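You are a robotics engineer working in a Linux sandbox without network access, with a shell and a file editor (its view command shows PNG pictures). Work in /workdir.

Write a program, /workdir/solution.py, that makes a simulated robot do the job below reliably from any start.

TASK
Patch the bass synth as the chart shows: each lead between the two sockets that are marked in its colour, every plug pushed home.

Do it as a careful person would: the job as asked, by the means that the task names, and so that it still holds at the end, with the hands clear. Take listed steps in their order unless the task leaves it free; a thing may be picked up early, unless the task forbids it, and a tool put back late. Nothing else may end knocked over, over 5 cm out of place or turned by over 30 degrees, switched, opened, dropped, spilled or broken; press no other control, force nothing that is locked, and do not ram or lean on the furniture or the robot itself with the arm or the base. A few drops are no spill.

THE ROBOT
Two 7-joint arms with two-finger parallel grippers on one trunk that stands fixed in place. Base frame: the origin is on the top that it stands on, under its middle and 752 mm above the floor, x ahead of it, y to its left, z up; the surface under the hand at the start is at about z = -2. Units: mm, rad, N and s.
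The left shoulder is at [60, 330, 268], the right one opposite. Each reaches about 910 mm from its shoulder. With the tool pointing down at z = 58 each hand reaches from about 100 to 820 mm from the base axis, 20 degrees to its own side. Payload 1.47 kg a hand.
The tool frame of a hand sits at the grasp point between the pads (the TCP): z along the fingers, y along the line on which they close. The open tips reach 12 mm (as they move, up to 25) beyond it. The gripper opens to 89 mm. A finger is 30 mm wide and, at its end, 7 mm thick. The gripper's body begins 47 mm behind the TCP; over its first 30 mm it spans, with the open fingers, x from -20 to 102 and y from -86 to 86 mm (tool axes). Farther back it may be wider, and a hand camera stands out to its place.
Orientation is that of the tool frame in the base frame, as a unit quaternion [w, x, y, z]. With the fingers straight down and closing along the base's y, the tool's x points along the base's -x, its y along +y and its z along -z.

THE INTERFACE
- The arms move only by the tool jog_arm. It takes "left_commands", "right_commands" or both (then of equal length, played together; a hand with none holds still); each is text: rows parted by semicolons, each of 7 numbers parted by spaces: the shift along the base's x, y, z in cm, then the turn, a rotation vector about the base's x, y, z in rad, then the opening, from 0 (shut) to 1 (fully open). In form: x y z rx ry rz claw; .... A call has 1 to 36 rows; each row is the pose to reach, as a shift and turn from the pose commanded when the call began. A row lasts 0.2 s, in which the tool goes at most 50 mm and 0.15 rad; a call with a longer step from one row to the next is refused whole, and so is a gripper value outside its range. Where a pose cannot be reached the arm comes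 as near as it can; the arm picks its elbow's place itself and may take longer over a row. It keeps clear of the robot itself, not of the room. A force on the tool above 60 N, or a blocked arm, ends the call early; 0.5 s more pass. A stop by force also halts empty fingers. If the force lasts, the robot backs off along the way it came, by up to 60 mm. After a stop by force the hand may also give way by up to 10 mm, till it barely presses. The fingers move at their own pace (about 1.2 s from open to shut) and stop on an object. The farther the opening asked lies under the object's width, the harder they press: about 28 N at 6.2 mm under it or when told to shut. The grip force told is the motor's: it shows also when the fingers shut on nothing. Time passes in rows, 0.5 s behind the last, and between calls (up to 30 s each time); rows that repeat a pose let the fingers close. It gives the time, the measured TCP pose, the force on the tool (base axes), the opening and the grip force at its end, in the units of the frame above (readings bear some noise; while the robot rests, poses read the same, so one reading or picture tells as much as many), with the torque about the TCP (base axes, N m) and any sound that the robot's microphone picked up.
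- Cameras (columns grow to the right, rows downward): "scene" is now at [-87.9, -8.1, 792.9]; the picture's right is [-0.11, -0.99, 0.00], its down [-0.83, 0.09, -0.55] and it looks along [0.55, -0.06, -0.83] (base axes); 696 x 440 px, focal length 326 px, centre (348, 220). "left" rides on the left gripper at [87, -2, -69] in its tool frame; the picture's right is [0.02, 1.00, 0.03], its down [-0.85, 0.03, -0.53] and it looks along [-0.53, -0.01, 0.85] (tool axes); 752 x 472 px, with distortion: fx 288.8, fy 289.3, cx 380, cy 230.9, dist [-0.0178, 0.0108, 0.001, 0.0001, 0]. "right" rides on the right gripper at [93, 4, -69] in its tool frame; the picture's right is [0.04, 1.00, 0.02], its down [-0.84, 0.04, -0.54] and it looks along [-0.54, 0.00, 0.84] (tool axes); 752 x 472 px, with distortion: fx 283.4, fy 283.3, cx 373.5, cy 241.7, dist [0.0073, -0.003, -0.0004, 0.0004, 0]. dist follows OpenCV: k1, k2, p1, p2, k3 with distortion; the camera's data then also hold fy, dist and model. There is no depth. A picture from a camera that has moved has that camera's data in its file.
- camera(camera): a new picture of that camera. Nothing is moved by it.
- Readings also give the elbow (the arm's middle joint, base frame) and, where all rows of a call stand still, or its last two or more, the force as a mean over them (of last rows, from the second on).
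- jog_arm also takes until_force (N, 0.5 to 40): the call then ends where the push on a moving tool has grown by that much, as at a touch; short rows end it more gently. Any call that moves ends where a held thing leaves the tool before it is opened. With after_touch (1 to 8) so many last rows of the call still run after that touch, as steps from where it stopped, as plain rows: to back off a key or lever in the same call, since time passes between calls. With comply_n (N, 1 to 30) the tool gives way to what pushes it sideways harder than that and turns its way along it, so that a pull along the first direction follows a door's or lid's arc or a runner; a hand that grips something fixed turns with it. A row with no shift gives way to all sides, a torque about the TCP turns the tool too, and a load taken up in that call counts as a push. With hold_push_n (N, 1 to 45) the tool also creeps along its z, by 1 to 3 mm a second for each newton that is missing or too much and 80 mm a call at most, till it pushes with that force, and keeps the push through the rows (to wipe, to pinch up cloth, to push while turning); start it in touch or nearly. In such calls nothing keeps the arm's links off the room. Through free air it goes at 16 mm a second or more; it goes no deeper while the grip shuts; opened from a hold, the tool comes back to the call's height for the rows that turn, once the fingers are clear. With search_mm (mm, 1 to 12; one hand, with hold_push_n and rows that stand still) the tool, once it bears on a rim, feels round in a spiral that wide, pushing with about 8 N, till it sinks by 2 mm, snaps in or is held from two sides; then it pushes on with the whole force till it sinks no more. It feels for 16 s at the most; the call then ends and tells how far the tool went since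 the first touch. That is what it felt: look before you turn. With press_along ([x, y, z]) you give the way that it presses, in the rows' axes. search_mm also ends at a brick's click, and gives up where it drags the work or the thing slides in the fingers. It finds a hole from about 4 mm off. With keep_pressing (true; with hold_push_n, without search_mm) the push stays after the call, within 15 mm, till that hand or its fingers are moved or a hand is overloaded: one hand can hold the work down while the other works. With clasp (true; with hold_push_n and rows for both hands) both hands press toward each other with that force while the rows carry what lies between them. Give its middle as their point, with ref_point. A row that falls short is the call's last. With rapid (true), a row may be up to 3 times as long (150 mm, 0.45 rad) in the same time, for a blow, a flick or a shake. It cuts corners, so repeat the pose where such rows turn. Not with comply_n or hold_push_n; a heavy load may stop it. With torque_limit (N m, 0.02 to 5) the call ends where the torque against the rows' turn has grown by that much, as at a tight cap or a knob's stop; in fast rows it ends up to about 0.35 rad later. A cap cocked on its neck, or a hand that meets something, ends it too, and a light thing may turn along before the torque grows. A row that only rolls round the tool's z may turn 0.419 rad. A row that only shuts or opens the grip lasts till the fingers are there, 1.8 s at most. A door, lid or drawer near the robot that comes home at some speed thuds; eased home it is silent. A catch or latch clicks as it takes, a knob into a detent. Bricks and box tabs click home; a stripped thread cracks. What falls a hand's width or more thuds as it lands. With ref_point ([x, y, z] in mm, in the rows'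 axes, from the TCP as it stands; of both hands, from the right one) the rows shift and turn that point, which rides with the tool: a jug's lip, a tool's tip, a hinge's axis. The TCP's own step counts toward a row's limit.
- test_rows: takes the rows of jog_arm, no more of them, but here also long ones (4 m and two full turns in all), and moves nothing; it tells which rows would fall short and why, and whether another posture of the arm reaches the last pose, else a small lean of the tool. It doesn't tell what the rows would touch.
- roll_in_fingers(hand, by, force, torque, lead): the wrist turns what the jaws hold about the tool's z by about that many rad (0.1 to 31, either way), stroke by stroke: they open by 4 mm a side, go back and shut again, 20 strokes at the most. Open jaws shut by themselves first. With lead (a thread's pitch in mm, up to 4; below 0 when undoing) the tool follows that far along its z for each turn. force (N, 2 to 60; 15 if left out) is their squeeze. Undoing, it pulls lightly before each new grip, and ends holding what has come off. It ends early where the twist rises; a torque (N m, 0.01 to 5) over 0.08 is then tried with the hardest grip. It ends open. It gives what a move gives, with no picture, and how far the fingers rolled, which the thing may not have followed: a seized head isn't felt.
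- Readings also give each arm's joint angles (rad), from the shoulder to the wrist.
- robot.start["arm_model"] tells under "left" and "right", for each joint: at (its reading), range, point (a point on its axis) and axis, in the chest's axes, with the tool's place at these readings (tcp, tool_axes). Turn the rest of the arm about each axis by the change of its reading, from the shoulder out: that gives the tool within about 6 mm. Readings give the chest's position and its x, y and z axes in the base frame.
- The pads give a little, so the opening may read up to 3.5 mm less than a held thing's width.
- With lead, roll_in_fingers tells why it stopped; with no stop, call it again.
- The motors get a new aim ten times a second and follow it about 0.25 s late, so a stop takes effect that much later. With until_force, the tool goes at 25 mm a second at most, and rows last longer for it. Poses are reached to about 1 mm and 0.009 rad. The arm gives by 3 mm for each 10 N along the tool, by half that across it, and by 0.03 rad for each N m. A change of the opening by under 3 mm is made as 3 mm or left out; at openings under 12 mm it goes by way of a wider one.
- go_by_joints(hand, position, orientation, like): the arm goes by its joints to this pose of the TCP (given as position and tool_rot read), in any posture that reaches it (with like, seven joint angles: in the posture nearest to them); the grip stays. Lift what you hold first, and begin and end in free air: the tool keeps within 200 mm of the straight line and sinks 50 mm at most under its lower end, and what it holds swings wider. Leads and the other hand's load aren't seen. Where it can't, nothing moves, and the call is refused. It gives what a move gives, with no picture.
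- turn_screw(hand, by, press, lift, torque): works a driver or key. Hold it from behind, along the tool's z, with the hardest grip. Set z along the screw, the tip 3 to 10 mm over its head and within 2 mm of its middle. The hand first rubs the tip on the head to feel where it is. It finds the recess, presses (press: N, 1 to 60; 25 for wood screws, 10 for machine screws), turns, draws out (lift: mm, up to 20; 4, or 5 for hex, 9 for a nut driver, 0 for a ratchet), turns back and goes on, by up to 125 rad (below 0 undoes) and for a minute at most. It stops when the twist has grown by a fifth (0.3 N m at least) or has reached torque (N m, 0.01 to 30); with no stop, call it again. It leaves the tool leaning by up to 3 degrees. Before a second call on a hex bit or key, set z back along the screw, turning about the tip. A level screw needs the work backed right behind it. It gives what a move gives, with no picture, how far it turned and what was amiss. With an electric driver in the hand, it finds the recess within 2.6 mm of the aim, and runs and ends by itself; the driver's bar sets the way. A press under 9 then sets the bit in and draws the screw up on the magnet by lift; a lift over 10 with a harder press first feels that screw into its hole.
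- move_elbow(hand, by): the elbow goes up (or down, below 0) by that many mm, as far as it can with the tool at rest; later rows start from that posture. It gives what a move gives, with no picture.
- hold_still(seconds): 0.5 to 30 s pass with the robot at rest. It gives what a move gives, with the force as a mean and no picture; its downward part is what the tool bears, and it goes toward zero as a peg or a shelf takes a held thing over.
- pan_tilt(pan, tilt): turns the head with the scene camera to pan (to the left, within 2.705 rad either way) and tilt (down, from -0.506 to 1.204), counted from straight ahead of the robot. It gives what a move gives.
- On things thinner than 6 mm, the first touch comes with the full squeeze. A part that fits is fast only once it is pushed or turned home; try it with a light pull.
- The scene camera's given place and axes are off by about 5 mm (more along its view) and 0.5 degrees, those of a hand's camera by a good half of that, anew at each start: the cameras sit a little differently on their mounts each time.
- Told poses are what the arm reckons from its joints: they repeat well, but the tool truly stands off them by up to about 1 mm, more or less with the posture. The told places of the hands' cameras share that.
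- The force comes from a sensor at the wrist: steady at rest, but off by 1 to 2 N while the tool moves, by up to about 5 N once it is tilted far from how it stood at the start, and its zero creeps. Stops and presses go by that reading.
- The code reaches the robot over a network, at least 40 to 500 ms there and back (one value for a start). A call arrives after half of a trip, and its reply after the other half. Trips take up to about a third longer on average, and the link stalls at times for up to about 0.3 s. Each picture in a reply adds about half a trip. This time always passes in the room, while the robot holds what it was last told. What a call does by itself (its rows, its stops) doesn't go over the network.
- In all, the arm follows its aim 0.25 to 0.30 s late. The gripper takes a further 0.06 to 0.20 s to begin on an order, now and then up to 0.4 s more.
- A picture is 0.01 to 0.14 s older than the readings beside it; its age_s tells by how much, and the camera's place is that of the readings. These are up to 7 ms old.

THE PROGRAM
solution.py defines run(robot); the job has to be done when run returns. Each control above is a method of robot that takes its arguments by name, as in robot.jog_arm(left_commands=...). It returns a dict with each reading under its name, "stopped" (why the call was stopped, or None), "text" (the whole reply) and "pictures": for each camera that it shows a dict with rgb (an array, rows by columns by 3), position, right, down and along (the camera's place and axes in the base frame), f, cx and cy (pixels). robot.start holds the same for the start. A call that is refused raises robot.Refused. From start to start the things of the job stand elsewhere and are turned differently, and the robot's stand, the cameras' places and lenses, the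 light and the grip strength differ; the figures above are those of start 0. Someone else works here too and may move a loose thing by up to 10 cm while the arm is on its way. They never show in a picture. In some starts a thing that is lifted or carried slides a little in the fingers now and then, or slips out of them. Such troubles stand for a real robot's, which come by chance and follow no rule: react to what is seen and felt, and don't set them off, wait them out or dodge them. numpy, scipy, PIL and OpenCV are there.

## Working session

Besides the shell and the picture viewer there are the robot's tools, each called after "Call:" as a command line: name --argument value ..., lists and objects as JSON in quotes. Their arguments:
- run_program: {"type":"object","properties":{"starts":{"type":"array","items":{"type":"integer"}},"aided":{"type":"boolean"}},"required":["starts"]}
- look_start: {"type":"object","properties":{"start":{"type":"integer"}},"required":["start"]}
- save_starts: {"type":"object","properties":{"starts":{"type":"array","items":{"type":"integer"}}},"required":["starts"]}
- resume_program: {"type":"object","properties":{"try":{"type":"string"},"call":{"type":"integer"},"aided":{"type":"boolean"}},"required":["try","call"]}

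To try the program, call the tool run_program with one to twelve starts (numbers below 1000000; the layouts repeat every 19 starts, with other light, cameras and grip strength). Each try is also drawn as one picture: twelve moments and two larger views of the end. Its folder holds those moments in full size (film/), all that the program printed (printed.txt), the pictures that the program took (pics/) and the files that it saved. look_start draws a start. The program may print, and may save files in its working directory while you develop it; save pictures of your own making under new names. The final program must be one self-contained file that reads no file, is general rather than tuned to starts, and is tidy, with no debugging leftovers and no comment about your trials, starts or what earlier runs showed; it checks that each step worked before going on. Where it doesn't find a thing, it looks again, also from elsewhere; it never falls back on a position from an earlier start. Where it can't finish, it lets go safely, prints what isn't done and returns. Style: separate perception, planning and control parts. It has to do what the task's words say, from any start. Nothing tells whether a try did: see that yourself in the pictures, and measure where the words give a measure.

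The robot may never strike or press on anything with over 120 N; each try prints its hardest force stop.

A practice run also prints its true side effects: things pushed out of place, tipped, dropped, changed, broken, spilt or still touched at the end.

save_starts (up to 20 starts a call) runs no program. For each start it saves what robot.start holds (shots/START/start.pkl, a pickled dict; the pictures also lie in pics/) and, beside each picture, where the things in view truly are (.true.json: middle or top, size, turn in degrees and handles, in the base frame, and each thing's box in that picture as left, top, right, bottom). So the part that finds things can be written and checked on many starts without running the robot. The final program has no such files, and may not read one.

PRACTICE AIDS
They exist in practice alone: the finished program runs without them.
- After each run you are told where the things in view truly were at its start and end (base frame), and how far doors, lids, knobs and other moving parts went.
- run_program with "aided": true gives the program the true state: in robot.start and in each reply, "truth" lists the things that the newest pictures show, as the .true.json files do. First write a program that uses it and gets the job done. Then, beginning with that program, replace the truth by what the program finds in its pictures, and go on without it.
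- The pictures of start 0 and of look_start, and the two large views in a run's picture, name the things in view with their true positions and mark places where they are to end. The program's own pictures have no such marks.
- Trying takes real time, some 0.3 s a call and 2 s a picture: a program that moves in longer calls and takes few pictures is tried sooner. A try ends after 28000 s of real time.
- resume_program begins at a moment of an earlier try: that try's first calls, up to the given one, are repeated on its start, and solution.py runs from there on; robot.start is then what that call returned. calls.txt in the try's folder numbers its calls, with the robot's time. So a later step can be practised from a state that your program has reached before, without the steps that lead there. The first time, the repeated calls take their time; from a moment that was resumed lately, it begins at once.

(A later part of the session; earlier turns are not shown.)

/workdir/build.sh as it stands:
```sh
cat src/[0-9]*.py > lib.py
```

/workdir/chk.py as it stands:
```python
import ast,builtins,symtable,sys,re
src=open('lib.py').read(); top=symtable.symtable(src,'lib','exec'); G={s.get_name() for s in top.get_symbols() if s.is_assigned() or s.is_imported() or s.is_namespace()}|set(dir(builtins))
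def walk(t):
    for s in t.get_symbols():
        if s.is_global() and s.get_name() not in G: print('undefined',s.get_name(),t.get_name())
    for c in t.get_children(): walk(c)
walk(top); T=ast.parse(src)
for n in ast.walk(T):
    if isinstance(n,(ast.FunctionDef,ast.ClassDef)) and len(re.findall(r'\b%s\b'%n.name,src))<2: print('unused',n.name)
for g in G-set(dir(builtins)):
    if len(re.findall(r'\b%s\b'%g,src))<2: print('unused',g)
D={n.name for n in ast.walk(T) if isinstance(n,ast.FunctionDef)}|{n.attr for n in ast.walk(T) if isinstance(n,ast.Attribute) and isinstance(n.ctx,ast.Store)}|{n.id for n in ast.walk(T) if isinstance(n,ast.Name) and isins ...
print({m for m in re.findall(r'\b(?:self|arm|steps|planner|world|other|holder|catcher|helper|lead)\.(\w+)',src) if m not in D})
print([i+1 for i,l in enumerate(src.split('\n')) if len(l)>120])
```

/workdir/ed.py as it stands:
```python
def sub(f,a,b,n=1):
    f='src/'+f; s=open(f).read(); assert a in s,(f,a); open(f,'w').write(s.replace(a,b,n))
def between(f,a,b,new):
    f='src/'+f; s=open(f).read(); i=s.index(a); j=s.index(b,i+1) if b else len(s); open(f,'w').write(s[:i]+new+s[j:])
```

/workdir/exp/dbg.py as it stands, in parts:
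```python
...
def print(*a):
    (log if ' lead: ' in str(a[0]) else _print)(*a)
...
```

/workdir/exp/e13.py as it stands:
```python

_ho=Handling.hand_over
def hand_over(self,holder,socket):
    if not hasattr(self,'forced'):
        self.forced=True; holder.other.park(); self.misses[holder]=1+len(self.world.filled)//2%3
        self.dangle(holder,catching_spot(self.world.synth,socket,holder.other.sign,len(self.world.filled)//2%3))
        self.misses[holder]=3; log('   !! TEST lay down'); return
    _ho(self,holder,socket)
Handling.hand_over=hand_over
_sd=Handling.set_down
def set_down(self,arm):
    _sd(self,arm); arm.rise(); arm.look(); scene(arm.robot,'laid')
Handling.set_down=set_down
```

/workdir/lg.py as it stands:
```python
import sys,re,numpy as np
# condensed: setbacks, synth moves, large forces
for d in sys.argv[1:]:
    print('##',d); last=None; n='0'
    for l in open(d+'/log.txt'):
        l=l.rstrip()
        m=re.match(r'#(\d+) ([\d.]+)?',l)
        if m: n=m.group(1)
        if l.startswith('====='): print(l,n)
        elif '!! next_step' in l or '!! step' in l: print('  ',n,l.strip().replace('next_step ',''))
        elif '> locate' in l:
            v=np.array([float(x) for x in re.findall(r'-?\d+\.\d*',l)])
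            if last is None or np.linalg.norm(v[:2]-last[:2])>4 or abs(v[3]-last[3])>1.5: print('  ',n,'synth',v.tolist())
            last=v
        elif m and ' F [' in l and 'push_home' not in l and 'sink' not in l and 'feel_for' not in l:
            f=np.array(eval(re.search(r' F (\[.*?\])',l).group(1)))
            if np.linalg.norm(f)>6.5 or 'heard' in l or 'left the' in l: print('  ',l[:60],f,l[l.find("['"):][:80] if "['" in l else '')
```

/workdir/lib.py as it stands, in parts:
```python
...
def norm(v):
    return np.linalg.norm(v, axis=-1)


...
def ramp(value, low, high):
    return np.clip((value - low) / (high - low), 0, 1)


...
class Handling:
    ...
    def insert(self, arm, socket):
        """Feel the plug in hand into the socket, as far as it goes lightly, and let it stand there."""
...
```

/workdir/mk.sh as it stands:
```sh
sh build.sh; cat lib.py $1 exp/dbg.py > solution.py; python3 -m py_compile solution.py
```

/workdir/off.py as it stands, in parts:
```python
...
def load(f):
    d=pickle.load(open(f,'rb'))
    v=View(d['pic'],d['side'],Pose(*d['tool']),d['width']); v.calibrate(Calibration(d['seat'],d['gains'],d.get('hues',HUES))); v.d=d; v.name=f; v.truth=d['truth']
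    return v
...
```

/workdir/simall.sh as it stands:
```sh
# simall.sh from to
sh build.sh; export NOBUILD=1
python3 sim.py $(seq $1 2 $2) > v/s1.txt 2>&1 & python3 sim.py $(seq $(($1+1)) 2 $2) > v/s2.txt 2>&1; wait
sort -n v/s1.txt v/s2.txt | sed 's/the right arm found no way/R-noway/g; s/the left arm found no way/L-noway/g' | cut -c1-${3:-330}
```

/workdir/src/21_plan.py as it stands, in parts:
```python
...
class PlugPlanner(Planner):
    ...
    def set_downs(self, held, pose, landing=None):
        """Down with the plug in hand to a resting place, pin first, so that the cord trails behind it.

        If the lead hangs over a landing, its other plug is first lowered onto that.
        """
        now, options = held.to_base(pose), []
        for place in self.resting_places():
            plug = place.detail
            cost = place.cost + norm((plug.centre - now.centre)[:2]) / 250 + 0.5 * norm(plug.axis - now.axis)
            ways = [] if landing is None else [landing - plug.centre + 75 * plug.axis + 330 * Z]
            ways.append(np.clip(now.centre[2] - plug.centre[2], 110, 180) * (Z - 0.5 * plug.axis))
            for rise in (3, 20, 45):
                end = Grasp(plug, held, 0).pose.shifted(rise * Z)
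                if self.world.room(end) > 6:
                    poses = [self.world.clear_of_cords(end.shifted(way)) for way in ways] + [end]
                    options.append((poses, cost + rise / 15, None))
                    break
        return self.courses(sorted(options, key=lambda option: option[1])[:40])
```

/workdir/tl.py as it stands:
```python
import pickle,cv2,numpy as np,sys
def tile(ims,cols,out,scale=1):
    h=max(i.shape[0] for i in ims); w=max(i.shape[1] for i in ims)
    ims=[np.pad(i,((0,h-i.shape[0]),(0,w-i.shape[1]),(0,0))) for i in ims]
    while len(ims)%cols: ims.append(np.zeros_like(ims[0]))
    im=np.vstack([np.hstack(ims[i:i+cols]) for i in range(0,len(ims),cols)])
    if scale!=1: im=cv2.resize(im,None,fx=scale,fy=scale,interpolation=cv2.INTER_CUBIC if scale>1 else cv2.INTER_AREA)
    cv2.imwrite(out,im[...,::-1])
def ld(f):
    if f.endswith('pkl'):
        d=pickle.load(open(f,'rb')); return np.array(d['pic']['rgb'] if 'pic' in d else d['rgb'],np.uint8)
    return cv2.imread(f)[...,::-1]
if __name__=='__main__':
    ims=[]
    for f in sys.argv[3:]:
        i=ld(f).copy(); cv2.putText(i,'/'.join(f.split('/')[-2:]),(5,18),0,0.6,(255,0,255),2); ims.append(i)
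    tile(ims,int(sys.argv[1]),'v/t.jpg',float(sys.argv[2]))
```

View /workdir/v/t.jpg

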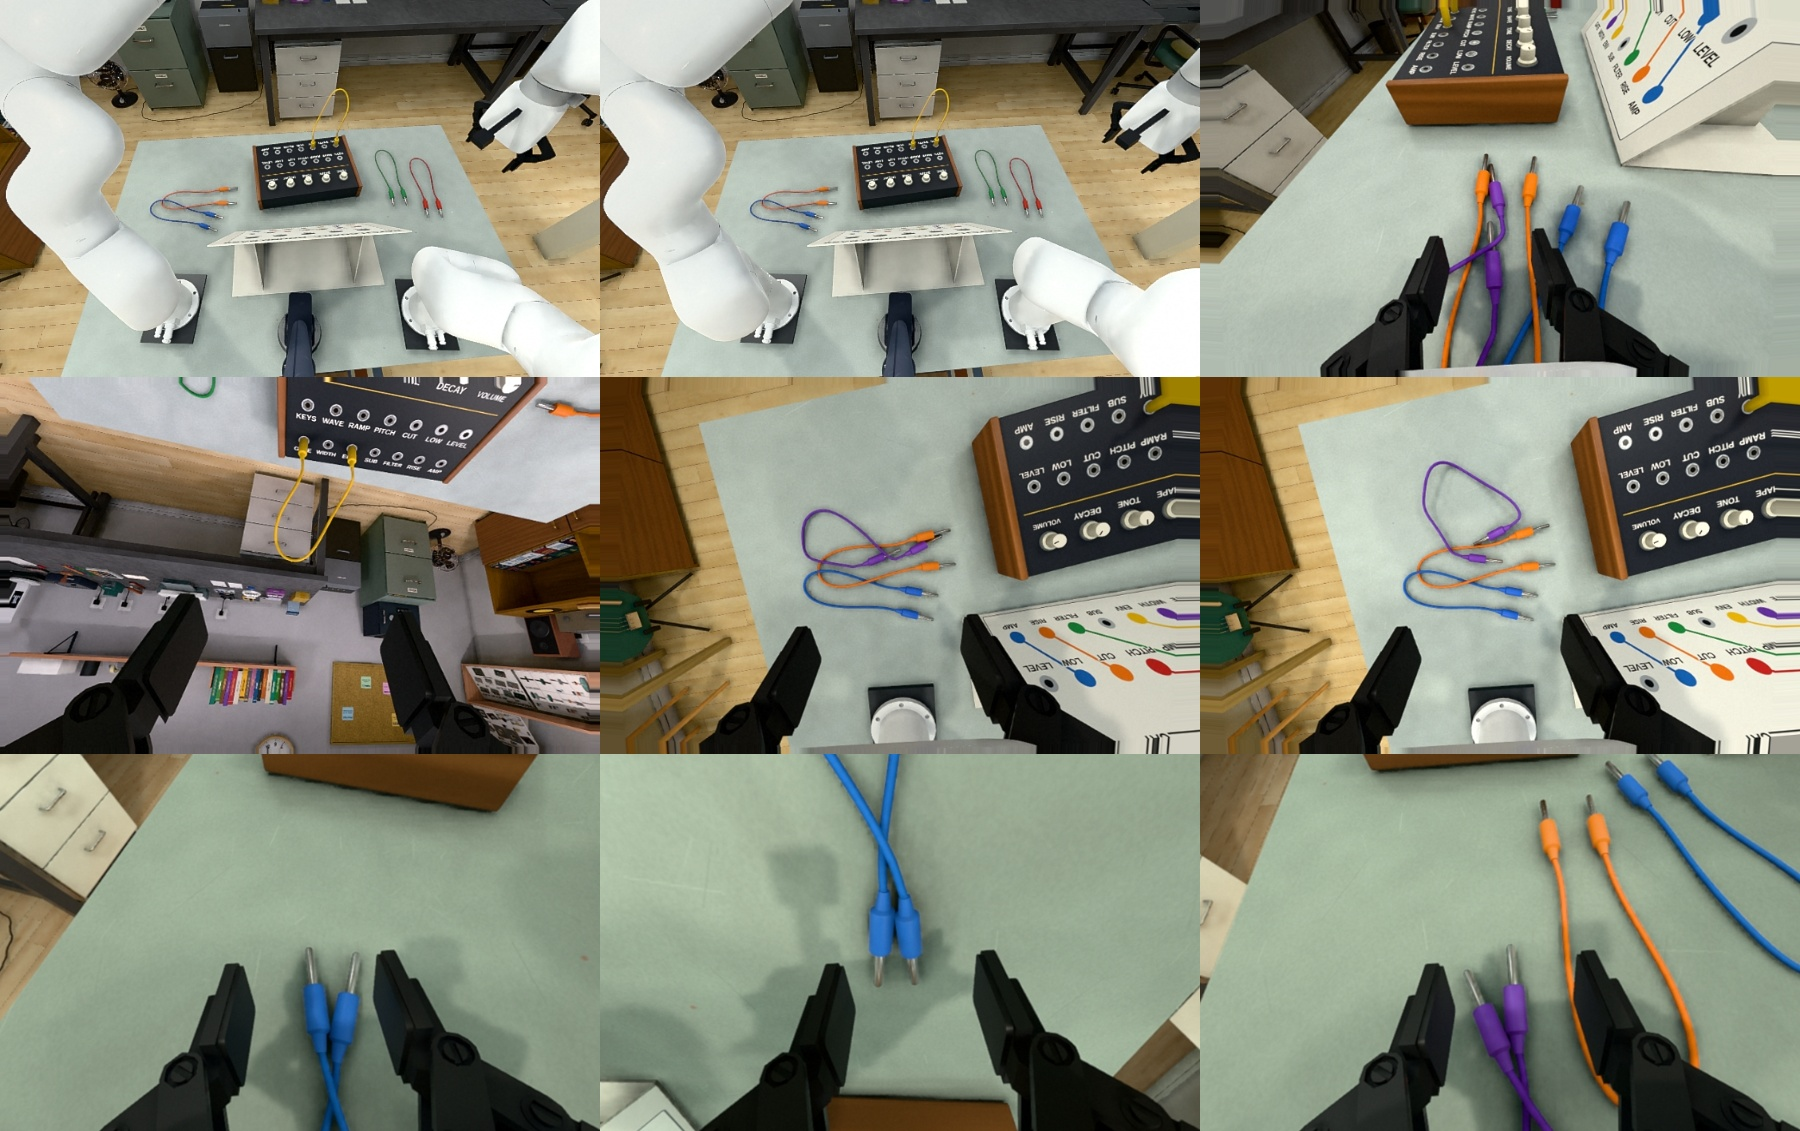

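```bash
cd /workdir && cat > e.py <<'EOF'
from ed import *
sub('21_plan.py','''        If the lead hangs over a landing, its other plug is first lowered onto that.
''','''        If the lead hangs over a landing, its other plug is first lowered onto that, and this one laid well beside it.
''')
sub('21_plan.py','''            ways = [] if landing is None else [landing - plug.centre + 75 * plug.axis + 330 * Z]
            ways.append(np.clip(now.centre[2] - plug.centre[2], 110, 180) * (Z - 0.5 * plug.axis))
''','''            ways = [np.clip(now.centre[2] - plug.centre[2], 110, 180) * (Z - 0.5 * plug.axis)]
            if landing is not None:
                ways.insert(0, landing - plug.centre + 75 * plug.axis + 330 * Z)
                cost += 3 * ramp(norm(np.cross(landing - plug.centre, plug.axis)), 70, 30)
''')
EOF
python3 e.py; time MISS=3 sh simall.sh 19 37 900 | sed 's/=-1@set_down//g; s/setdown//g; s/ end u[0-9]*//g'
```

```text
19 OK 609c 2198s cpu22 111MB y:(v-47 u314) p:(v-54 u318) g:(v-52 u309) o:(v-33 u309) b:(v-57 u322) r:(v-65 u295)
20 OK 602c 2176s cpu29 136MB y:(v-34 u315) p:(v-61 u340) g:(v-35 u315) o:(v-63 u343) b:(v-62 u343) r:(v-34 u313)
21 OK 642c 2279s cpu24 111MB y:(v-123 u232) y:(v-49 u293) p:(v-44 u311) g:(v-53 u313) o:(v-44 u309) b:(v-44 u309) r:(v-86 u370) r:(v-59 u292)
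22 OK 628c 2274s cpu33 136MB y:(v-2 u349) p:(v-64 u311) g:(v-1 u351) o:(v-67 u308) b:(v-68 u307) r:(v-66 u258)
23 OK 638c 2386s cpu36 137MB y:hand=-4@pick_up y:(v-64 u237) y:(v-58 u337) p:(v-33 u363) g:(v-7 u270) g:(v-32 u342) o:(v-33 u363) b:(v11 u347) r:(v-32 u342)
24 OK 632c 2305s cpu23 136MB y:(v-122 u248) y:(v-53 u349) p:(v-72 u334) g:(v-55 u349) o:(v-38 u319) b:(v-68 u333) r:(v-55 u335)
25 OK 622c 2342s cpu37 137MB y:(v-156 u239) y:(v-51 u344) p:(v-35 u349) g:(v-53 u346) o:(v-42 u346) o:housing=-12@bring_over b:(v-42 u346) b:housing=-12@bring_over r:(v-51 u344)
26 OK 620c 2269s cpu26 136MB y:(v-64 u313) p:(v-50 u339) g:(v-68 u307) o:(v-50 u339) b:(v-50 u342) r:(v-68 u307)
27 OK 582c 2186s cpu31 137MB y:(v-46 u325) p:(v0 u273) p:housing=-7@back_out g:(v-37 u322) o:(v0 u273) b:(v0 u272) r:(v-37 u322)
28 OK 581c 2170s cpu27 138MB y:(v-47 u327) p:(v-60 u306) g:(v-42 u326) o:(v-62 u303) b:(v-62 u303) r:(v-59 u313)
29 OK 628c 2241s cpu26 137MB y:(v-54 u327) p:(v-84 u326) g:(v-54 u343) o:(v-51 u330) b:(v-55 u327) r:(v-55 u326)
30 OK 594c 2185s cpu42 141MB y:(v-66 u271) p:(v-40 u325) g:(v-63 u279) o:(v-39 u322) b:(v-42 u325) r:(v22 u412) r:(v-63 u267) [purple:L-noway@bring_over]x2
31 OK 594c 2256s cpu34 137MB y:(v-111 u255) y:(v6 u351) p:(v-50 u343) g:(v-49 u348) o:(v-50 u344) b:(v-50 u344) r:(v-68 u268)
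32 OK 606c 2140s cpu25 141MB y:(v-49 u300) p:(v-40 u298) g:(v-60 u312) o:(v-38 u301) b:(v-38 u296) r:(v-47 u299) [red:L-noway@hand_over]x1
33 OK 601c 2193s cpu32 137MB y:(v-13 u339) p:(v-53 u289) g:(v-142 u242) g:(v-11 u343) o:(v-59 u285) b:(v-57 u289) r:(v-11 u343)
34 OK 602c 2139s cpu31 141MB y:(v-48 u313) p:(v-67 u231) g:(v-62 u301) o:(v-48 u300) b:(v-48 u300) r:(v-53 u288)
35 OK 596c 2186s cpu37 145MB y:(v-4 u306) p:(v-51 u314) p:taut=-5@bring_over p:housing=-8@rise g:(v-7 u315) o:(v-52 u320) b:(v-53 u317) r:(v-5 u306)
36 OK 599c 2186s cpu24 141MB y:(v-54 u348) p:(v-60 u321) g:(v-70 u321) o:(v-60 u321) b:(v-60 u321) r:(v-75 u305)
37 OK 622c 2250s cpu24 145MB y:(v-61 u320) p:(v-67 u318) g:(v-62 u319) o:(v-66 u321) b:(v-71 u316) r:(v-62 u319)
real	5m2.659s
user	9m17.518s
sys	0m0.776s
```

```bash
cd /workdir && sh mk.sh exp/e13.py; python3 chk.py; awk 'length>120' lib.py; df -h . | tail -1
```

```text
set()
[]
/dev/vda        252G   17G   65G  21% /
```

Call:
run_program --starts '[3011,3012,3010,3013,3019]'

```text
start 3011: the program ran to its end; ended at 3344 s after 1686 calls; force stops 0; side effects: none; picture: runs/031_start3011/film.png
truly, at the start (base frame, mm): red patch lead middle [425.0, -356.0, 0.0]; red jack plug middle [313.0, -419.0, 3.0], turned -69.0 degrees; red jack plug middle [298.0, -382.0, 3.0], turned -69.0 degrees; yellow patch lead middle [506.0, -272.0, 1.0]; yellow jack plug middle [381.0, -236.0, 3.0], turned -121.0 degrees; yellow jack plug middle [402.0, -200.0, 3.0], turned -122.0 degrees; green patch lead middle [520.0, -319.0, 1.0]; green jack plug middle [392.0, -328.0, 3.0], turned -98.0 degrees; green jack plug middle [396.0, -290.0, 3.0], turned -96.0 degrees; blue patch lead middle [350.0, 341.0, 0.0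]; blue jack plug middle [401.0, 223.0, 3.0], turned 12.0 degrees; blue jack plug middle [360.0, 214.0, 3.0], turned 9.0 degrees; orange patch lead middle [471.0, 388.0, 0.0]; orange jack plug middle [484.0, 260.0, 3.0], turned -6.0 degrees; orange jack plug middle [444.0, 264.0, 3.0], turned -7.0 degrees; purple patch lead middle [553.0, 380.0, 0.0]
truly, at the end (base frame, mm): red patch lead middle [518.0, -78.0, 180.0]; red jack plug middle [523.0, -12.0, 63.0], turned -78.0 degrees; red jack plug middle [506.0, -129.0, 63.0], turned 78.0 degrees; yellow patch lead middle [589.0, -130.0, 176.0]; yellow jack plug middle [574.0, -59.0, 63.0], turned -54.0 degrees; yellow jack plug middle [563.0, -138.0, 63.0], turned 50.0 degrees; green patch lead middle [597.0, -41.0, 165.0]; green jack plug middle [518.0, -51.0, 63.0], turned 3.0 degrees; green jack plug middle [586.0, 19.0, 63.0], turned -22.0 degrees; blue patch lead middle [594.0, 74.0, 177.0]; blue jack plug middle [535.0, 66.0, 63.0], turned -50.0 degrees; blue jack plug middle [597.0, 97.0, 63.0], turned -103.0 degrees; orange patch lead middle [582.0, 42.0, 186.0]; orange jack plug middle [529.0, 27.0, 63.0], turned -39.0 degrees; orange jack plug middle [592.0, 58.0, 63.0], turned -97.0 degrees; purple patch lead middle [562.0, -37.0, 97.0]
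All leads are patched.
real 6020 s, cpu 68 s, 256 MB

start 3012: the program ran to its end; ended at 2692 s after 1240 calls; force stops 0; side effects: none; picture: runs/031_start3012/film.png
truly, at the start (base frame, mm): red patch lead middle [503.0, -422.0, -5.0]; red jack plug middle [375.0, -448.0, -1.0], turned -90.0 degrees; red jack plug middle [375.0, -405.0, -1.0], turned -93.0 degrees; yellow patch lead middle [555.0, -246.0, -5.0]; yellow jack plug middle [426.0, -267.0, -1.0], turned -92.0 degrees; yellow jack plug middle [427.0, -224.0, -1.0], turned -95.0 degrees; green patch lead middle [541.0, -304.0, -3.0]; green jack plug middle [416.0, -343.0, -1.0], turned -84.0 degrees; green jack plug middle [412.0, -303.0, -1.0], turned -84.0 degrees; blue patch lead middle [340.0, 411.0, -4.0]; blue jack plug middle [330.0, 282.0, -1.0], turned -15.0 degrees; blue jack plug middle [287.0, 292.0, -1.0], turned -19.0 degrees; orange patch lead middle [388.0, 380.0, -3.0]; orange jack plug middle [426.0, 255.0, -1.0], turned 6.0 degrees; orange jack plug middle [385.0, 251.0, -1.0], turned 6.0 degrees; purple patch lead middle [517.0, 382.0, -5.0]
truly, at the end (base frame, mm): red patch lead middle [507.0, -79.0, 183.0]; red jack plug middle [508.0, -4.0, 61.0], turned 152.0 degrees; red jack plug middle [531.0, -126.0, 61.0], turned -156.0 degrees; yellow patch lead middle [611.0, -88.0, 181.0]; yellow jack plug middle [575.0, -33.0, 61.0], turned -155.0 degrees; yellow jack plug middle [590.0, -115.0, 61.0], turned 134.0 degrees; green patch lead middle [576.0, -8.0, 176.0]; green jack plug middle [516.0, -45.0, 61.0], turned 24.0 degrees; green jack plug middle [559.0, 48.0, 61.0], turned -44.0 degrees; blue patch lead middle [533.0, 61.0, 140.0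]; blue jack plug middle [493.0, 77.0, 61.0], turned -173.0 degrees; blue jack plug middle [544.0, 129.0, 61.0], turned 153.0 degrees; orange patch lead middle [558.0, 51.0, 180.0]; orange jack plug middle [501.0, 37.0, 61.0], turned -2.0 degrees; orange jack plug middle [552.0, 88.0, 61.0], turned -79.0 degrees; purple patch lead middle [573.0, -40.0, 171.0]
All leads are patched.
real 4545 s, cpu 57 s, 256 MB

start 3010: the program ran to its end; ended at 3161 s after 1393 calls; force stops 0; side effects: none; picture: runs/031_start3010/film.png
truly, at the start (base frame, mm): red patch lead middle [549.0, -287.0, 3.0]; red jack plug middle [420.0, -290.0, 6.0], turned -101.0 degrees; red jack plug middle [428.0, -249.0, 6.0], turned -102.0 degrees; yellow patch lead middle [575.0, -89.0, 3.0]; yellow jack plug middle [447.0, -98.0, 6.0], turned -98.0 degrees; yellow jack plug middle [453.0, -57.0, 6.0], turned -100.0 degrees; green patch lead middle [543.0, -166.0, 3.0]; green jack plug middle [416.0, -186.0, 6.0], turned -93.0 degrees; green jack plug middle [419.0, -144.0, 6.0], turned -95.0 degrees; blue patch lead middle [368.0, 547.0, 2.0]; blue jack plug middle [373.0, 419.0, 6.0], turned -9.0 degrees; blue jack plug middle [332.0, 425.0, 6.0], turned -11.0 degrees; orange patch lead middle [417.0, 537.0, 5.0]; orange jack plug middle [452.0, 414.0, 6.0], turned 4.0 degrees; orange jack plug middle [412.0, 411.0, 6.0], turned 4.0 degrees; purple patch lead middle [622.0, 493.0, 3.0]
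truly, at the end (base frame, mm): red patch lead middle [509.0, 99.0, 162.0]; red jack plug middle [446.0, 38.0, 64.0], turned 26.0 degrees; red jack plug middle [462.0, 152.0, 64.0], turned -21.0 degrees; yellow patch lead middle [539.0, 37.0, 171.0]; yellow jack plug middle [512.0, 106.0, 64.0], turned -64.0 degrees; yellow jack plug middle [501.0, 30.0, 64.0], turned 57.0 degrees; green patch lead middle [555.0, 133.0, 135.0]; green jack plug middle [457.0, 114.0, 64.0], turned 20.0 degrees; green jack plug middle [523.0, 182.0, 64.0], turned -24.0 degrees; blue patch lead middle [485.0, 306.0, 124.0]; blue jack plug middle [534.0, 259.0, 64.0], turned -83.0 degrees; blue jack plug middle [473.0, 228.0, 64.0], turned -26.0 degrees; orange patch lead middle [507.0, 227.0, 183.0]; orange jack plug middle [528.0, 220.0, 64.0], turned -80.0 degrees; orange jack plug middle [467.0, 190.0, 64.0], turned -41.0 degrees; purple patch lead middle [508.0, 56.0, 181.0]
All leads are patched.
real 5114 s, cpu 133 s, 247 MB

start 3013: the program ran to its end; ended at 2801 s after 997 calls; force stops 0; side effects: none; picture: runs/031_start3013/film.png
truly, at the start (base frame, mm): red patch lead middle [543.0, -577.0, -5.0]; red jack plug middle [415.0, -574.0, -1.0], turned -103.0 degrees; red jack plug middle [425.0, -533.0, -1.0], turned -105.0 degrees; yellow patch lead middle [513.0, -379.0, -5.0]; yellow jack plug middle [386.0, -393.0, -1.0], turned -96.0 degrees; yellow jack plug middle [390.0, -352.0, -1.0], turned -97.0 degrees; green patch lead middle [487.0, -447.0, -4.0]; green jack plug middle [360.0, -467.0, -1.0], turned -93.0 degrees; green jack plug middle [363.0, -425.0, -1.0], turned -94.0 degrees; blue patch lead middle [362.0, 190.0,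 -5.0]; blue jack plug middle [384.0, 64.0, -1.0], turned -2.0 degrees; blue jack plug middle [341.0, 66.0, -1.0], turned -5.0 degrees; orange patch lead middle [445.0, 239.0, -4.0]; orange jack plug middle [459.0, 114.0, -1.0], turned -4.0 degrees; orange jack plug middle [417.0, 116.0, -1.0], turned -7.0 degrees; purple patch lead middle [509.0, 213.0, -4.0]
truly, at the end (base frame, mm): red patch lead middle [497.0, -219.0, 146.0]; red jack plug middle [427.0, -273.0, 55.0], turned 11.0 degrees; red jack plug middle [447.0, -162.0, 55.0], turned -38.0 degrees; yellow patch lead middle [555.0, -253.0, 117.0]; yellow jack plug middle [481.0, -283.0, 55.0], turned 83.0 degrees; yellow jack plug middle [494.0, -209.0, 55.0], turned -60.0 degrees; green patch lead middle [470.0, -201.0, 166.0]; green jack plug middle [507.0, -134.0, 55.0], turned -113.0 degrees; green jack plug middle [440.0, -199.0, 55.0], turned 36.0 degrees; blue patch lead middle [522.0, -96.0, 168.0]; blue jack plug middle [460.0, -88.0, 55.0], turned -73.0 degrees; blue jack plug middle [520.0, -60.0, 55.0], turned -78.0 degrees; orange patch lead middle [522.0, -136.0, 165.0]; orange jack plug middle [453.0, -125.0, 55.0], turned -63.0 degrees; orange jack plug middle [513.0, -97.0, 55.0], turned -87.0 degrees; purple patch lead middle [428.0, -287.0, 87.0]
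All leads are patched.
real 4630 s, cpu 60 s, 241 MB

start 3019: the program ran to its end; ended at 2811 s after 1322 calls; force stops 0; side effects: none; picture: runs/031_start3019/film.png
truly, at the start (base frame, mm): red patch lead middle [534.0, -458.0, 1.0]; red jack plug middle [404.0, -464.0, 5.0], turned -99.0 degrees; red jack plug middle [410.0, -422.0, 5.0], turned -101.0 degrees; yellow patch lead middle [607.0, -231.0, 1.0]; yellow jack plug middle [481.0, -263.0, 5.0], turned -87.0 degrees; yellow jack plug middle [478.0, -220.0, 5.0], turned -90.0 degrees; green patch lead middle [570.0, -307.0, 2.0]; green jack plug middle [455.0, -370.0, 5.0], turned -73.0 degrees; green jack plug middle [442.0, -329.0, 5.0], turned -74.0 degrees; blue patch lead middle [324.0, 350.0, 1.0]; blue jack plug middle [374.0, 229.0, 5.0], turned 11.0 degrees; blue jack plug middle [332.0, 220.0, 5.0], turned 8.0 degrees; orange patch lead middle [409.0, 357.0, 1.0]; orange jack plug middle [448.0, 232.0, 5.0], turned 6.0 degrees; orange jack plug middle [407.0, 227.0, 5.0], turned 4.0 degrees; purple patch lead middle [561.0, 402.0, 1.0]
truly, at the end (base frame, mm): red patch lead middle [610.0, -51.0, 149.0]; red jack plug middle [555.0, -114.0, 68.0], turned 56.0 degrees; red jack plug middle [538.0, 10.0, 68.0], turned -52.0 degrees; yellow patch lead middle [657.0, -50.0, 177.0]; yellow jack plug middle [615.0, -105.0, 68.0], turned 17.0 degrees; yellow jack plug middle [603.0, -23.0, 68.0], turned -19.0 degrees; green patch lead middle [584.0, -41.0, 121.0]; green jack plug middle [592.0, 59.0, 68.0], turned -89.0 degrees; green jack plug middle [543.0, -31.0, 68.0], turned 35.0 degrees; blue patch lead middle [556.0, 109.0, 194.0]; blue jack plug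 middle [580.0, 142.0, 68.0], turned -74.0 degrees; blue jack plug middle [526.0, 92.0, 68.0], turned -35.0 degrees; orange patch lead middle [425.0, 23.0, 66.0]; orange jack plug middle [509.0, -68.0, 70.0], turned -132.0 degrees; orange jack plug middle [524.0, -63.0, 70.0], turned -135.0 degrees; purple patch lead middle [598.0, -85.0, 191.0]
Not patched: orange.
real 4503 s, cpu 234 s, 257 MB
```

```bash
cd /workdir && cp lib.py solution.py && python3 lg.py runs/031_* | cut -c1-300; python3 - <<'EOF'
import cv2,glob,numpy as np
fs=sorted(glob.glob('/workdir/runs/031_start3019/v*_scene.png')); print([f.split('/')[-1] for f in fs])
EOF
```

```text
## runs/031_start3010
===== yellow 29
   34 synth [490.9, 144.9, 57.8, -8.4, 0.93]
===== purple 211
   286 synth [491.8, 146.5, 57.8, -8.3, 0.93]
===== green 350
===== orange 542
   598 !! the fingers did not close on the plug alone
   617 !! the fingers did not close on the plug alone
   639 !! the fingers did not close on the plug alone
   657 !! the fingers did not close on the plug alone
   678 !! the fingers did not close on the plug alone
   696 !! the fingers did not close on the plug alone
   707 !! the plug is not where it was seen
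   726 !! the fingers did not close on the plug alone
   749 !! the fingers did not close on the plug alone
   767 !! the fingers did not close on the plug alone
   784 !! the fingers did not close on the plug alone
   806 !! the fingers did not close on the plug alone
===== blue 808
===== red 957
===== yellow 1167
===== purple 1167
===== green 1167
===== orange 1167
   1186 !! the fingers did not close on the plug alone
   #1206 2780.4 l grip<pinch<close_on [479.3, 546.2, 40.4] F [- [-2.5  1.2  9.8] 
   1207 !! the fingers did not close on the plug alone
===== blue 1375
===== red 1375
## runs/031_start3011
===== yellow 31
   37 synth [550.5, -17.3, 57.1, -8.9, 0.85]
===== purple 180
   234 !! the fingers did not close on the plug alone
   253 !! the fingers did not close on the plug alone
   276 !! the fingers did not close on the plug alone
   302 !! the fingers did not close on the plug alone
   321 !! the fingers did not close on the plug alone
   340 !! the fingers did not close on the plug alone
   358 !! the fingers did not close on the plug alone
   600 !! the plug did not find its hole
   739 !! the plug did not find its hole
   881 !! the plug did not find its hole
   #908 1550.8 l press<pull_out [497.9, 27.3, 85.9] F [-2.2, 2. [-2.2  2.1  9.6] 
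   #909 1551.8 l press<pull_out [497.8, 27.3, 85.9] F [-2.5, 1. [-2.5  1.6 14.6] 
   #910 1552.8 l press<pull_out [497.8, 27.3, 85.9] F [-3.3, 3. [-3.3  3.1 19.6] 
   #911 1553.8 l press<pull_out [497.7, 27.5, 86.0] F [-3.3, 2. [-3.3  2.4 24.2] 
   #912 1554.8 r press<pull_out [557.3, -98.0, 90.5] F [3.4, 1. [ 3.4  1.1 -6.1] 
   #913 1555.8 r press<pull_out [557.5, -98.1, 90.5] F [5.2, 2. [  5.2   2.4 -12.3] 
   #914 1556.8 r press<pull_out [557.4, -98.2, 90.7] F [4.2, 1. [  4.2   1.7 -15.3] 
   #915 1557.8 r press<pull_out [559.4, -97.8, 96.5] F [-1.4, - [ -1.4  -0.2 -17.5] 
   #916 1558.8 r press<pull_out [560.0, -97.4, 107.9] F [-4.1,  [-4.1 -2.  -6.1] 
   #917 1559.8 r press<pull_out [560.4, -97.4, 115.3] F [-3.2,  [-3.2 -2.1 -1.8] ['heard: pop']
===== green 1008
===== orange 1172
===== blue 1337
===== red 1484
## runs/031_start3012
===== yellow 31
   36 synth [538.0, 1.8, 55.6, 10.7, 0.94]
===== purple 202
   257 !! the fingers did not close on the plug alone
===== green 449
===== orange 649
===== blue 843
===== red 1076
## runs/031_start3013
===== yellow 26
   32 synth [474.4, -166.9, 50.5, -10.0, 0.95]
   120 !! no plug hangs under the hand
===== purple 208
===== green 398
===== orange 537
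===== blue 678
===== red 841
## runs/031_start3019
===== yellow 31
   35 synth [568.1, 13.4, 61.4, 8.0, 0.96]
===== purple 218
   276 !! the lead could not be carried over the synth
===== green 368
===== orange 522
   557 !! the fingers did not close on the plug alone
   606 !! no plug shows that a hand can take
   641 !! the fingers did not close on the plug alone
   669 !! something is in the way above the plug
   699 !! something is in the way above the plug
   729 !! something is in the way above the plug
   #765 1614.3 l grip<pinch<close_on [509.1, -59.3, 99.9] F [-2 [-2.  -0.9  6.9] 
   766 !! the fingers did not close on the plug alone
===== blue 768
===== red 911
===== yellow 1089
===== purple 1089
===== green 1089
===== orange 1089
   1137 !! no plug shows that a hand can take
   1184 !! no plug shows that a hand can take
===== blue 1184
===== red 1184
===== yellow 1204
===== purple 1204
===== green 1204
===== orange 1204
   1252 !! no plug shows that a hand can take
   1299 !! no plug shows that a hand can take
===== blue 1299
===== red 1299
['v0052_laid_scene.png', 'v0083_laid_scene.png', 'v0250_ease_scene.png', 'v0254_laid_scene.png', 'v0278_ease_scene.png', 'v0279_setback_scene.png', 'v0406_laid_scene.png', 'v0558_setback_scene.png', 'v0608_setback_scene.png', 'v0642_setback_scene.png', 'v0671_ease_scene.png', 'v0672_setback_scene.png', 'v0701_ease_scene.png', 'v0702_setback_scene.png', 'v0731_ease_scene.png', 'v0732_setback_scene.png', 'v0767_setback_scene.png', 'v0802_laid_scene.png', 'v0952_laid_scene.png', 'v1139_setback_scene.png', 'v1186_setback_scene.png', 'v1254_setback_scene.png', 'v1301_setback_scene.png']
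```

```bash
cd /workdir && awk '/===== orange/{f=1} f{print; n++} n>62{exit}' runs/031_start3019/log.txt | cut -c1-230; grep -n -B14 -A3 'could not be carried' runs/031_start3019/log.txt | cut -c1-220 | head -30; grep -B8 -A6 'v0249_ease' runs/031_start3019/log.txt | cut -c1-220
```

```text
===== orange
#523 1224.5 r swing<travel<park [490.1, -234.9, 350.2] F [-0.5, -0.3, -0.7] w 22.4 q [ 0.3 -0.2  0.1  1.9 -0.2  1.4 -1.5] dq 0.00  
#524 1226.7 r swing<travel<park [319.7, -399.9, 340.0] F [-0.2, -0.4, -0.2] w 22.4 q [-0.2 -0.7 -0.   2.3 -0.   1.5 -1.3] dq 0.03  
   > travel = Course(cost -1.3 None q [-0.3 -0.7  0.   2.3  0.   1.5 -1.3] z [ 0.  0. -1.])
#525 1228.3 l grip<find_loose_plug [319.8, 400.0, 339.5] F [-0.6, -0.1, 1.1] w 88.8   
#526 1231.6 l swing<travel<find_loose_plug [405.7, 346.3, 240.5] F [-0.1, 0.1, 1.5] w 88.8 q [-0.1 -0.7  0.   2.7  0.   0.8 -0.1] dq 0.00  
   > travel = Course(cost 0.0 None q [-0.1 -0.7  0.   2.7  0.   0.8 -0.1] z [ 0.3  0.  -0.9])
   pic v0527_find_loose_plug 1231.6
#528 1233.1 l swing<travel<find_loose_plug [345.4, 255.7, 239.9] F [0.0, -0.2, 1.6] w 88.8 q [ 0.3 -0.9  0.   2.8 -0.1  0.9  0.4] dq 0.01  
   > travel = Course(cost 0.3 None q [ 0.3 -0.9  0.   2.8 -0.1  0.9  0.4] z [ 0.3  0.  -0.9])
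   pic v0529_find_loose_plug 1233.1
   > locate = [Synth([567.7  13.7  61.4] 8.0) 0.96]
   > lying = [Plug([509.8 -67.7  68.7] [0.79, -0.61, 0.0] q0.49) Plug([630.3 727.4   4.4] [0.95, 0.3, 0.0] q0.49)]
#530 1235.6 l swing<travel<find_loose_plug [255.5, 309.3, 250.7] F [-0.2, 0.0, 1.2] w 88.8 q [ 0.1 -1.3  0.   2.8  0.   1.4  0.1] dq 0.01  
   > travel = Course(cost 0.9 None q [ 0.1 -1.3  0.   2.8  0.   1.4  0.1] z [ 0.2  0.  -1. ])
   pic v0531_find_loose_plug 1235.6
#532 1237.3 l swing<travel<find_loose_plug [207.4, 218.8, 350.1] F [0.0, 0.1, 1.3] w 88.8 q [ 0.8 -1.1  0.   2.5 -0.1  1.6  0.8] dq 0.02  
   > travel = Course(cost 1.5 None q [ 0.8 -1.1  0.   2.5 -0.1  1.6  0.8] z [ 0.2  0.  -1. ])
   pic v0533_find_loose_plug 1237.3
   > locate = [Synth([567.7  13.7  61.4] 8.0) 0.00]
   > lying = []
#534 1239.6 l swing<travel<find_loose_plug [307.8, 299.4, 304.4] F [0.0, 0.1, 1.3] w 88.8 q [ 0.1 -0.9  0.   2.6  0.   1.4  0.1] dq 0.00  
#535 1241.3 l swing<travel<find_loose_plug [328.2, 466.0, 250.9] F [-0.3, 0.1, 1.4] w 88.8 q [-0.5 -0.7 -0.   2.6  0.1  1.1 -0.6] dq 0.02  
   > travel = Course(cost 0.5 None q [-0.5 -0.8  0.   2.6  0.1  1.1 -0.6] z [ 0.2  0.  -1. ])
   pic v0536_find_loose_plug 1241.3
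#537 1242.8 l swing<travel<find_loose_plug [267.3, 375.0, 250.5] F [-0.4, 0.3, 1.0] w 88.8 q [-0.3 -1.2  0.   2.8  0.1  1.3 -0.3] dq 0.01  
   > travel = Course(cost 0.8 None q [-0.3 -1.2  0.   2.8  0.1  1.3 -0.3] z [ 0.2  0.  -1. ])
   pic v0538_find_loose_plug 1242.8
   > locate = [Synth([567.7  13.7  61.4] 8.0) 0.00]
   > lying = []
#539 1245.2 l swing<travel<find_loose_plug [483.2, 472.3, 240.5] F [0.3, 0.4, 1.4] w 88.8 q [-0.4 -0.3 -0.   2.4  0.2  0.7 -0.5] dq 0.02  
   > travel = Course(cost 0.0 None q [-0.4 -0.3  0.   2.4  0.2  0.7 -0.5] z [ 0.3  0.  -0.9])
   pic v0540_find_loose_plug 1245.2
#541 1246.7 l swing<travel<find_loose_plug [422.3, 382.2, 240.4] F [-0.3, 0.2, 1.5] w 88.8 q [-0.2 -0.6  0.   2.7  0.1  0.7 -0.2] dq 0.01  
   > travel = Course(cost 0.0 None q [-0.2 -0.6  0.   2.7  0.1  0.7 -0.2] z [ 0.3  0.  -0.9])
   pic v0542_find_loose_plug 1246.7
   > locate = [Synth([567.5  14.5  61.4] 8.1) 0.94]
   > lying = []
#543 1248.8 l swing<travel<find_loose_plug [456.9, 111.6, 279.9] F [-0.3, -0.3, 1.8] w 88.8 q [ 0.6 -0.3  0.   2.3 -0.2  0.9  0.7] dq 0.02  
   > travel = Course(cost 0.5 None q [ 0.6 -0.3  0.   2.3 -0.2  0.9  0.7] z [ 0.3  0.  -0.9])
   pic v0544_find_loose_plug 1248.8
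#545 1250.1 l swing<travel<find_loose_plug [396.7, 22.2, 280.1] F [0.2, 0.5, 1.1] w 88.8 q [ 0.8 -0.2  0.   2.2 -0.3  0.9  1. ] dq 0.04  
   > travel = Course(cost 0.5 None q [ 0.8 -0.2  0.   2.2 -0.3  0.9  1. ] z [ 0.3  0.  -0.9])
   pic v0546_find_loose_plug 1250.1
   > locate = [Synth([568.1  14.5  61.4] 8.0) 0.97]
   > lying = [Plug([510.1 -65.2  68.7] [0.74, -0.67, 0.0] q0.68)]
#547 1255.6 l grip<pick_up [397.0, 22.7, 280.2] F [-0.2, 0.3, 1.5] w 56.0   
#548 1257.0 l swing<travel<pick_up [461.6, -23.7, 305.0] F [-0.3, 0.6, 1.7] w 56.0 q [ 0.8  0.1 -0.   1.7 -0.1  1.2  0.5] dq 0.03  
#549 1258.4 l swing<travel<pick_up [508.8, -65.0, 301.1] F [-0.7, 0.4, 1.2] w 56.0 q [ 0.7  0.4  0.   1.2 -0.   1.5 -0. ] dq 0.03  
   > travel = Course(cost 7.7 Grasp(Plug([510.1 -65.2  68.7] [0.74, -0.67, 0.0] q0.68) lean 0 roll 0) q [ 0.7  0.4 -0.   1.2  0.   1.5 -0. ] z [ 0.  0. -1.])
#550 1265.7 l pick_up [509.1, -63.2, 132.0] F [-0.3, 0.3, 1.7] w 56.0  {'until_force': 4.0} 
   pic v0551_pick_up 1265.7
   > again = Plug([506.6 -60.9  68.7] [0.75, -0.66, 0.0] q0.62)
#552 1267.1 l grip<pick_up [509.0, -63.2, 132.0] F [-0.4, 0.3, 1.7] w 44.0   
#553 1268.5 l pick_up [505.6, -59.9, 102.2] F [-0.5, 0.0, 1.9] w 44.0   
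#554 1271.8 l pick_up [505.4, -59.9, 89.7] F [-1.4, 0.0, 2.4] w 44.0 M [0.05, -0.11, 0.01]  {'until_force': 3} ['stopped in row 13 (left hand): FORCE']
#555 1272.6 l pick_up [505.6, -60.2, 89.9] F [-1.5, 0.1, 1.9] w 43.6   
#556 1278.2 l grip<pinch<close_on [505.9, -59.8, 90.6] F [-0.8, 0.2, 1.1] w 28.8   
#557 1279.4 l grip<let_go<pinch [505.4, -60.3, 90.6] F [-1.2, -0.3, 1.4] w 37.2   
   !! next_step the fingers did not close on the plug alone
orange lead: the fingers did not close on the plug alone
#559 1289.0 l rise [505.0, -60.1, 310.3] F [-0.6, 0.3, 1.4] w 37.2 M [0.02, -0.07, -0.01]  {'until_force': 4.0} 
#560 1290.6 l grip<find_loose_plug [505.1, -60.1, 310.6] F [-0.6, 0.0, 1.5] w 88.8   
339-   > again = Plug([429.5 434.1   4.4] [0.41, -0.91, 0.0] q0.96)
340-#266 629.8 l grip<pick_up [423.3, 446.8, 68.2] F [-0.8, 0.1, 0.4] w 44.0   
341-#267 631.2 l pick_up [423.3, 448.1, 38.3] F [-0.8, -0.1, 0.6] w 44.0   
342-#268 634.9 l pick_up [423.1, 448.4, 22.5] F [-0.5, -0.6, 0.8] w 44.0 M [0.13, 0.04, 0.15]  {'until_force': 3} ['stopped in row 16 (left hand): FORCE']
343-#269 635.7 l pick_up [423.5, 447.5, 23.5] F [-0.7, -0.4, 0.2] w 44.0   
344-#270 641.4 l grip<pinch<close_on [423.2, 448.2, 23.6] F [-0.7, -0.3, 1.3] w 14.0   
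345-#271 647.0 l pick_up [422.9, 446.6, 147.0] F [-0.4, -0.2, 0.0] w 14.0  {'until_force': 4.0} 
346-#272 660.2 l glide [546.8, 405.8, 425.0] F [-0.4, 0.3, -0.3] w 14.0  {'until_force': 4.0} 
347-#273 661.5 l swing<glide<travel [546.6, 405.7, 424.3] F [-0.6, 0.1, -0.1] w 14.0 q [-0.4 -0.1 -0.2  1.9  1.   1.5 -1.8] dq 0.06  
348-#274 676.0 l glide [454.6, 308.5, 737.4] F [-0.3, -0.1, -0.2] w 14.0  {'until_force': 4.0} 
349-#275 677.4 l swing<glide<travel [455.5, 309.5, 737.8] F [0.1, -0.1, -0.6] w 14.0 q [ 0.3 -0.3 -0.6  1.4  1.1  1.5 -1.1] dq 0.01  
350-   > travel = Course(cost 1.0 None q [ 0.3 -0.3 -0.6  1.4  1.1  1.5 -1.1] z [ 0.5 -0.8 -0.3])
351-#276 687.5 l dangle [508.2, 85.1, 737.4] F [-0.3, -0.2, -0.6] w 14.4 M [0.12, 0.06, 0.12]  {'until_force': 4.0} ['stopped in row 9 (left hand): FORCE']
352-   pic v0277_ease 687.5
353:   !! next_step the lead could not be carried over the synth
354:purple lead: the lead could not be carried over the synth
355-#280 690.4 l glide [508.0, 85.9, 741.4] F [-0.6, -0.2, -1.1] w 14.4  {'until_force': 4.0} 
356-   > travel = Course(cost 0.6 None q [ 0.1  0.  -0.1  1.3  1.6  1.6 -1.3] z [ 0. -1. -0.])
357-#281 698.3 l dangle [529.5, -94.3, 741.3] F [-0.5, 0.0, -0.9] w 14.4  {'until_force': 4.0} 
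   > travel = Course(cost 1.0 None q [ 0.3 -0.1  0.4  1.2 -0.1  0.9  0.1] z [ 0.8 -0.4 -0.5])
#243 564.6 l dangle [503.1, 300.8, 711.8] F [-0.9, -0.1, 0.4] w 14.4  {'until_force': 4.0} 
#244 574.8 l glide [508.2, 276.0, 484.5] F [-0.5, 0.0, 0.2] w 14.4  {'until_force': 4.0} 
#245 576.3 l swing<glide<travel [507.6, 276.5, 485.4] F [-0.8, 0.3, 0.4] w 14.4 q [-0.3 -0.3  0.1  1.8  0.7  1.4 -1.4] dq 0.01  
#246 582.9 l glide [449.1, 273.0, 350.0] F [-0.8, -0.1, -0.1] w 14.4  {'until_force': 4.0} 
#247 584.3 l swing<glide<travel [449.3, 272.6, 350.4] F [-0.8, 0.0, 0.0] w 14.4 q [-0.8 -0.2  0.4  2.1  1.   1.7 -2.1] dq 0.05  
   > travel = Course(cost 6.6 None q [-0.8 -0.2  0.4  2.1  1.   1.7 -2.1] z [-0.  -0.9 -0.5])
#248 606.0 l set_down [311.9, 433.9, 28.2] F [-1.2, -0.4, 2.4] w 14.4 M [0.06, -0.02, 0.19]  {'until_force': 4.0} ['stopped in row 18 (left hand): FORCE']
   pic v0249_ease 606.0
#251 607.8 l grip<let_go<set_down [311.9, 434.2, 28.2] F [-0.7, -0.1, 0.2] w 22.4   
#252 610.8 l set_down [312.4, 434.3, 87.9] F [-1.0, -0.1, 0.1] w 22.4  {'until_force': 4.0} 
   pic v0253_set_down 610.8
#255 612.9 l grip<find_loose_plug [312.5, 434.4, 87.7] F [-1.1, -0.1, 0.1] w 88.8   
#256 614.5 l swing<travel<find_loose_plug [303.5, 476.8, 160.3] F [-0.9, -0.3, 0.2] w 88.8 q [-1.  -0.2  0.1  2.5  0.5  1.3 -2.1] dq 0.04  
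#257 616.0 l swing<travel<find_loose_plug [290.6, 498.8, 240.4] F [-0.5, 0.1, 0.8] w 88.8 q [-0.9 -0.8  0.   2.7  0.4  1.2 -1.5] dq 0.03  
```

```bash
cd /workdir && cat > t45.py <<'EOF'
from off import *
ims=[]
for a in sys.argv[1:]:
    f=sorted(glob.glob('runs/'+a))[0]
    im=(cv2.imread(f)[...,::-1] if f.endswith('png') else load(f).rgb); im=cv2.resize(im,(600,377)); cv2.putText(im,f[9:],(4,16),0,.5,(255,255,0),1); ims.append(im)
while len(ims)%3: ims.append(0*ims[0])
cv2.imwrite('v/t.jpg',np.vstack([np.hstack(ims[i:i+3]) for i in range(0,len(ims),3)])[...,::-1])
EOF
python3 t45.py '031*3019/v05[23]*pick_up.pkl' '031*3019/v055*pick_up.pkl' '031*3019/v0558*' '031*3019/v06[34]*pick_up.pkl' '031*3010/v059*pick_up.pkl' '031*3011/v022*pick_up.pkl' '031*3012/v025*pick_up.pkl' '031*3013/v0121*' '031*3019/v0279*'
```

```text
Traceback (most recent call last):
  File "/workdir/t45.py", line 4, in <module>
    f=sorted(glob.glob('runs/'+a))[0]
      ~~~~~~~~~~~~~~~~~~~~~~~~~~~~^^^
IndexError: list index out of range
```

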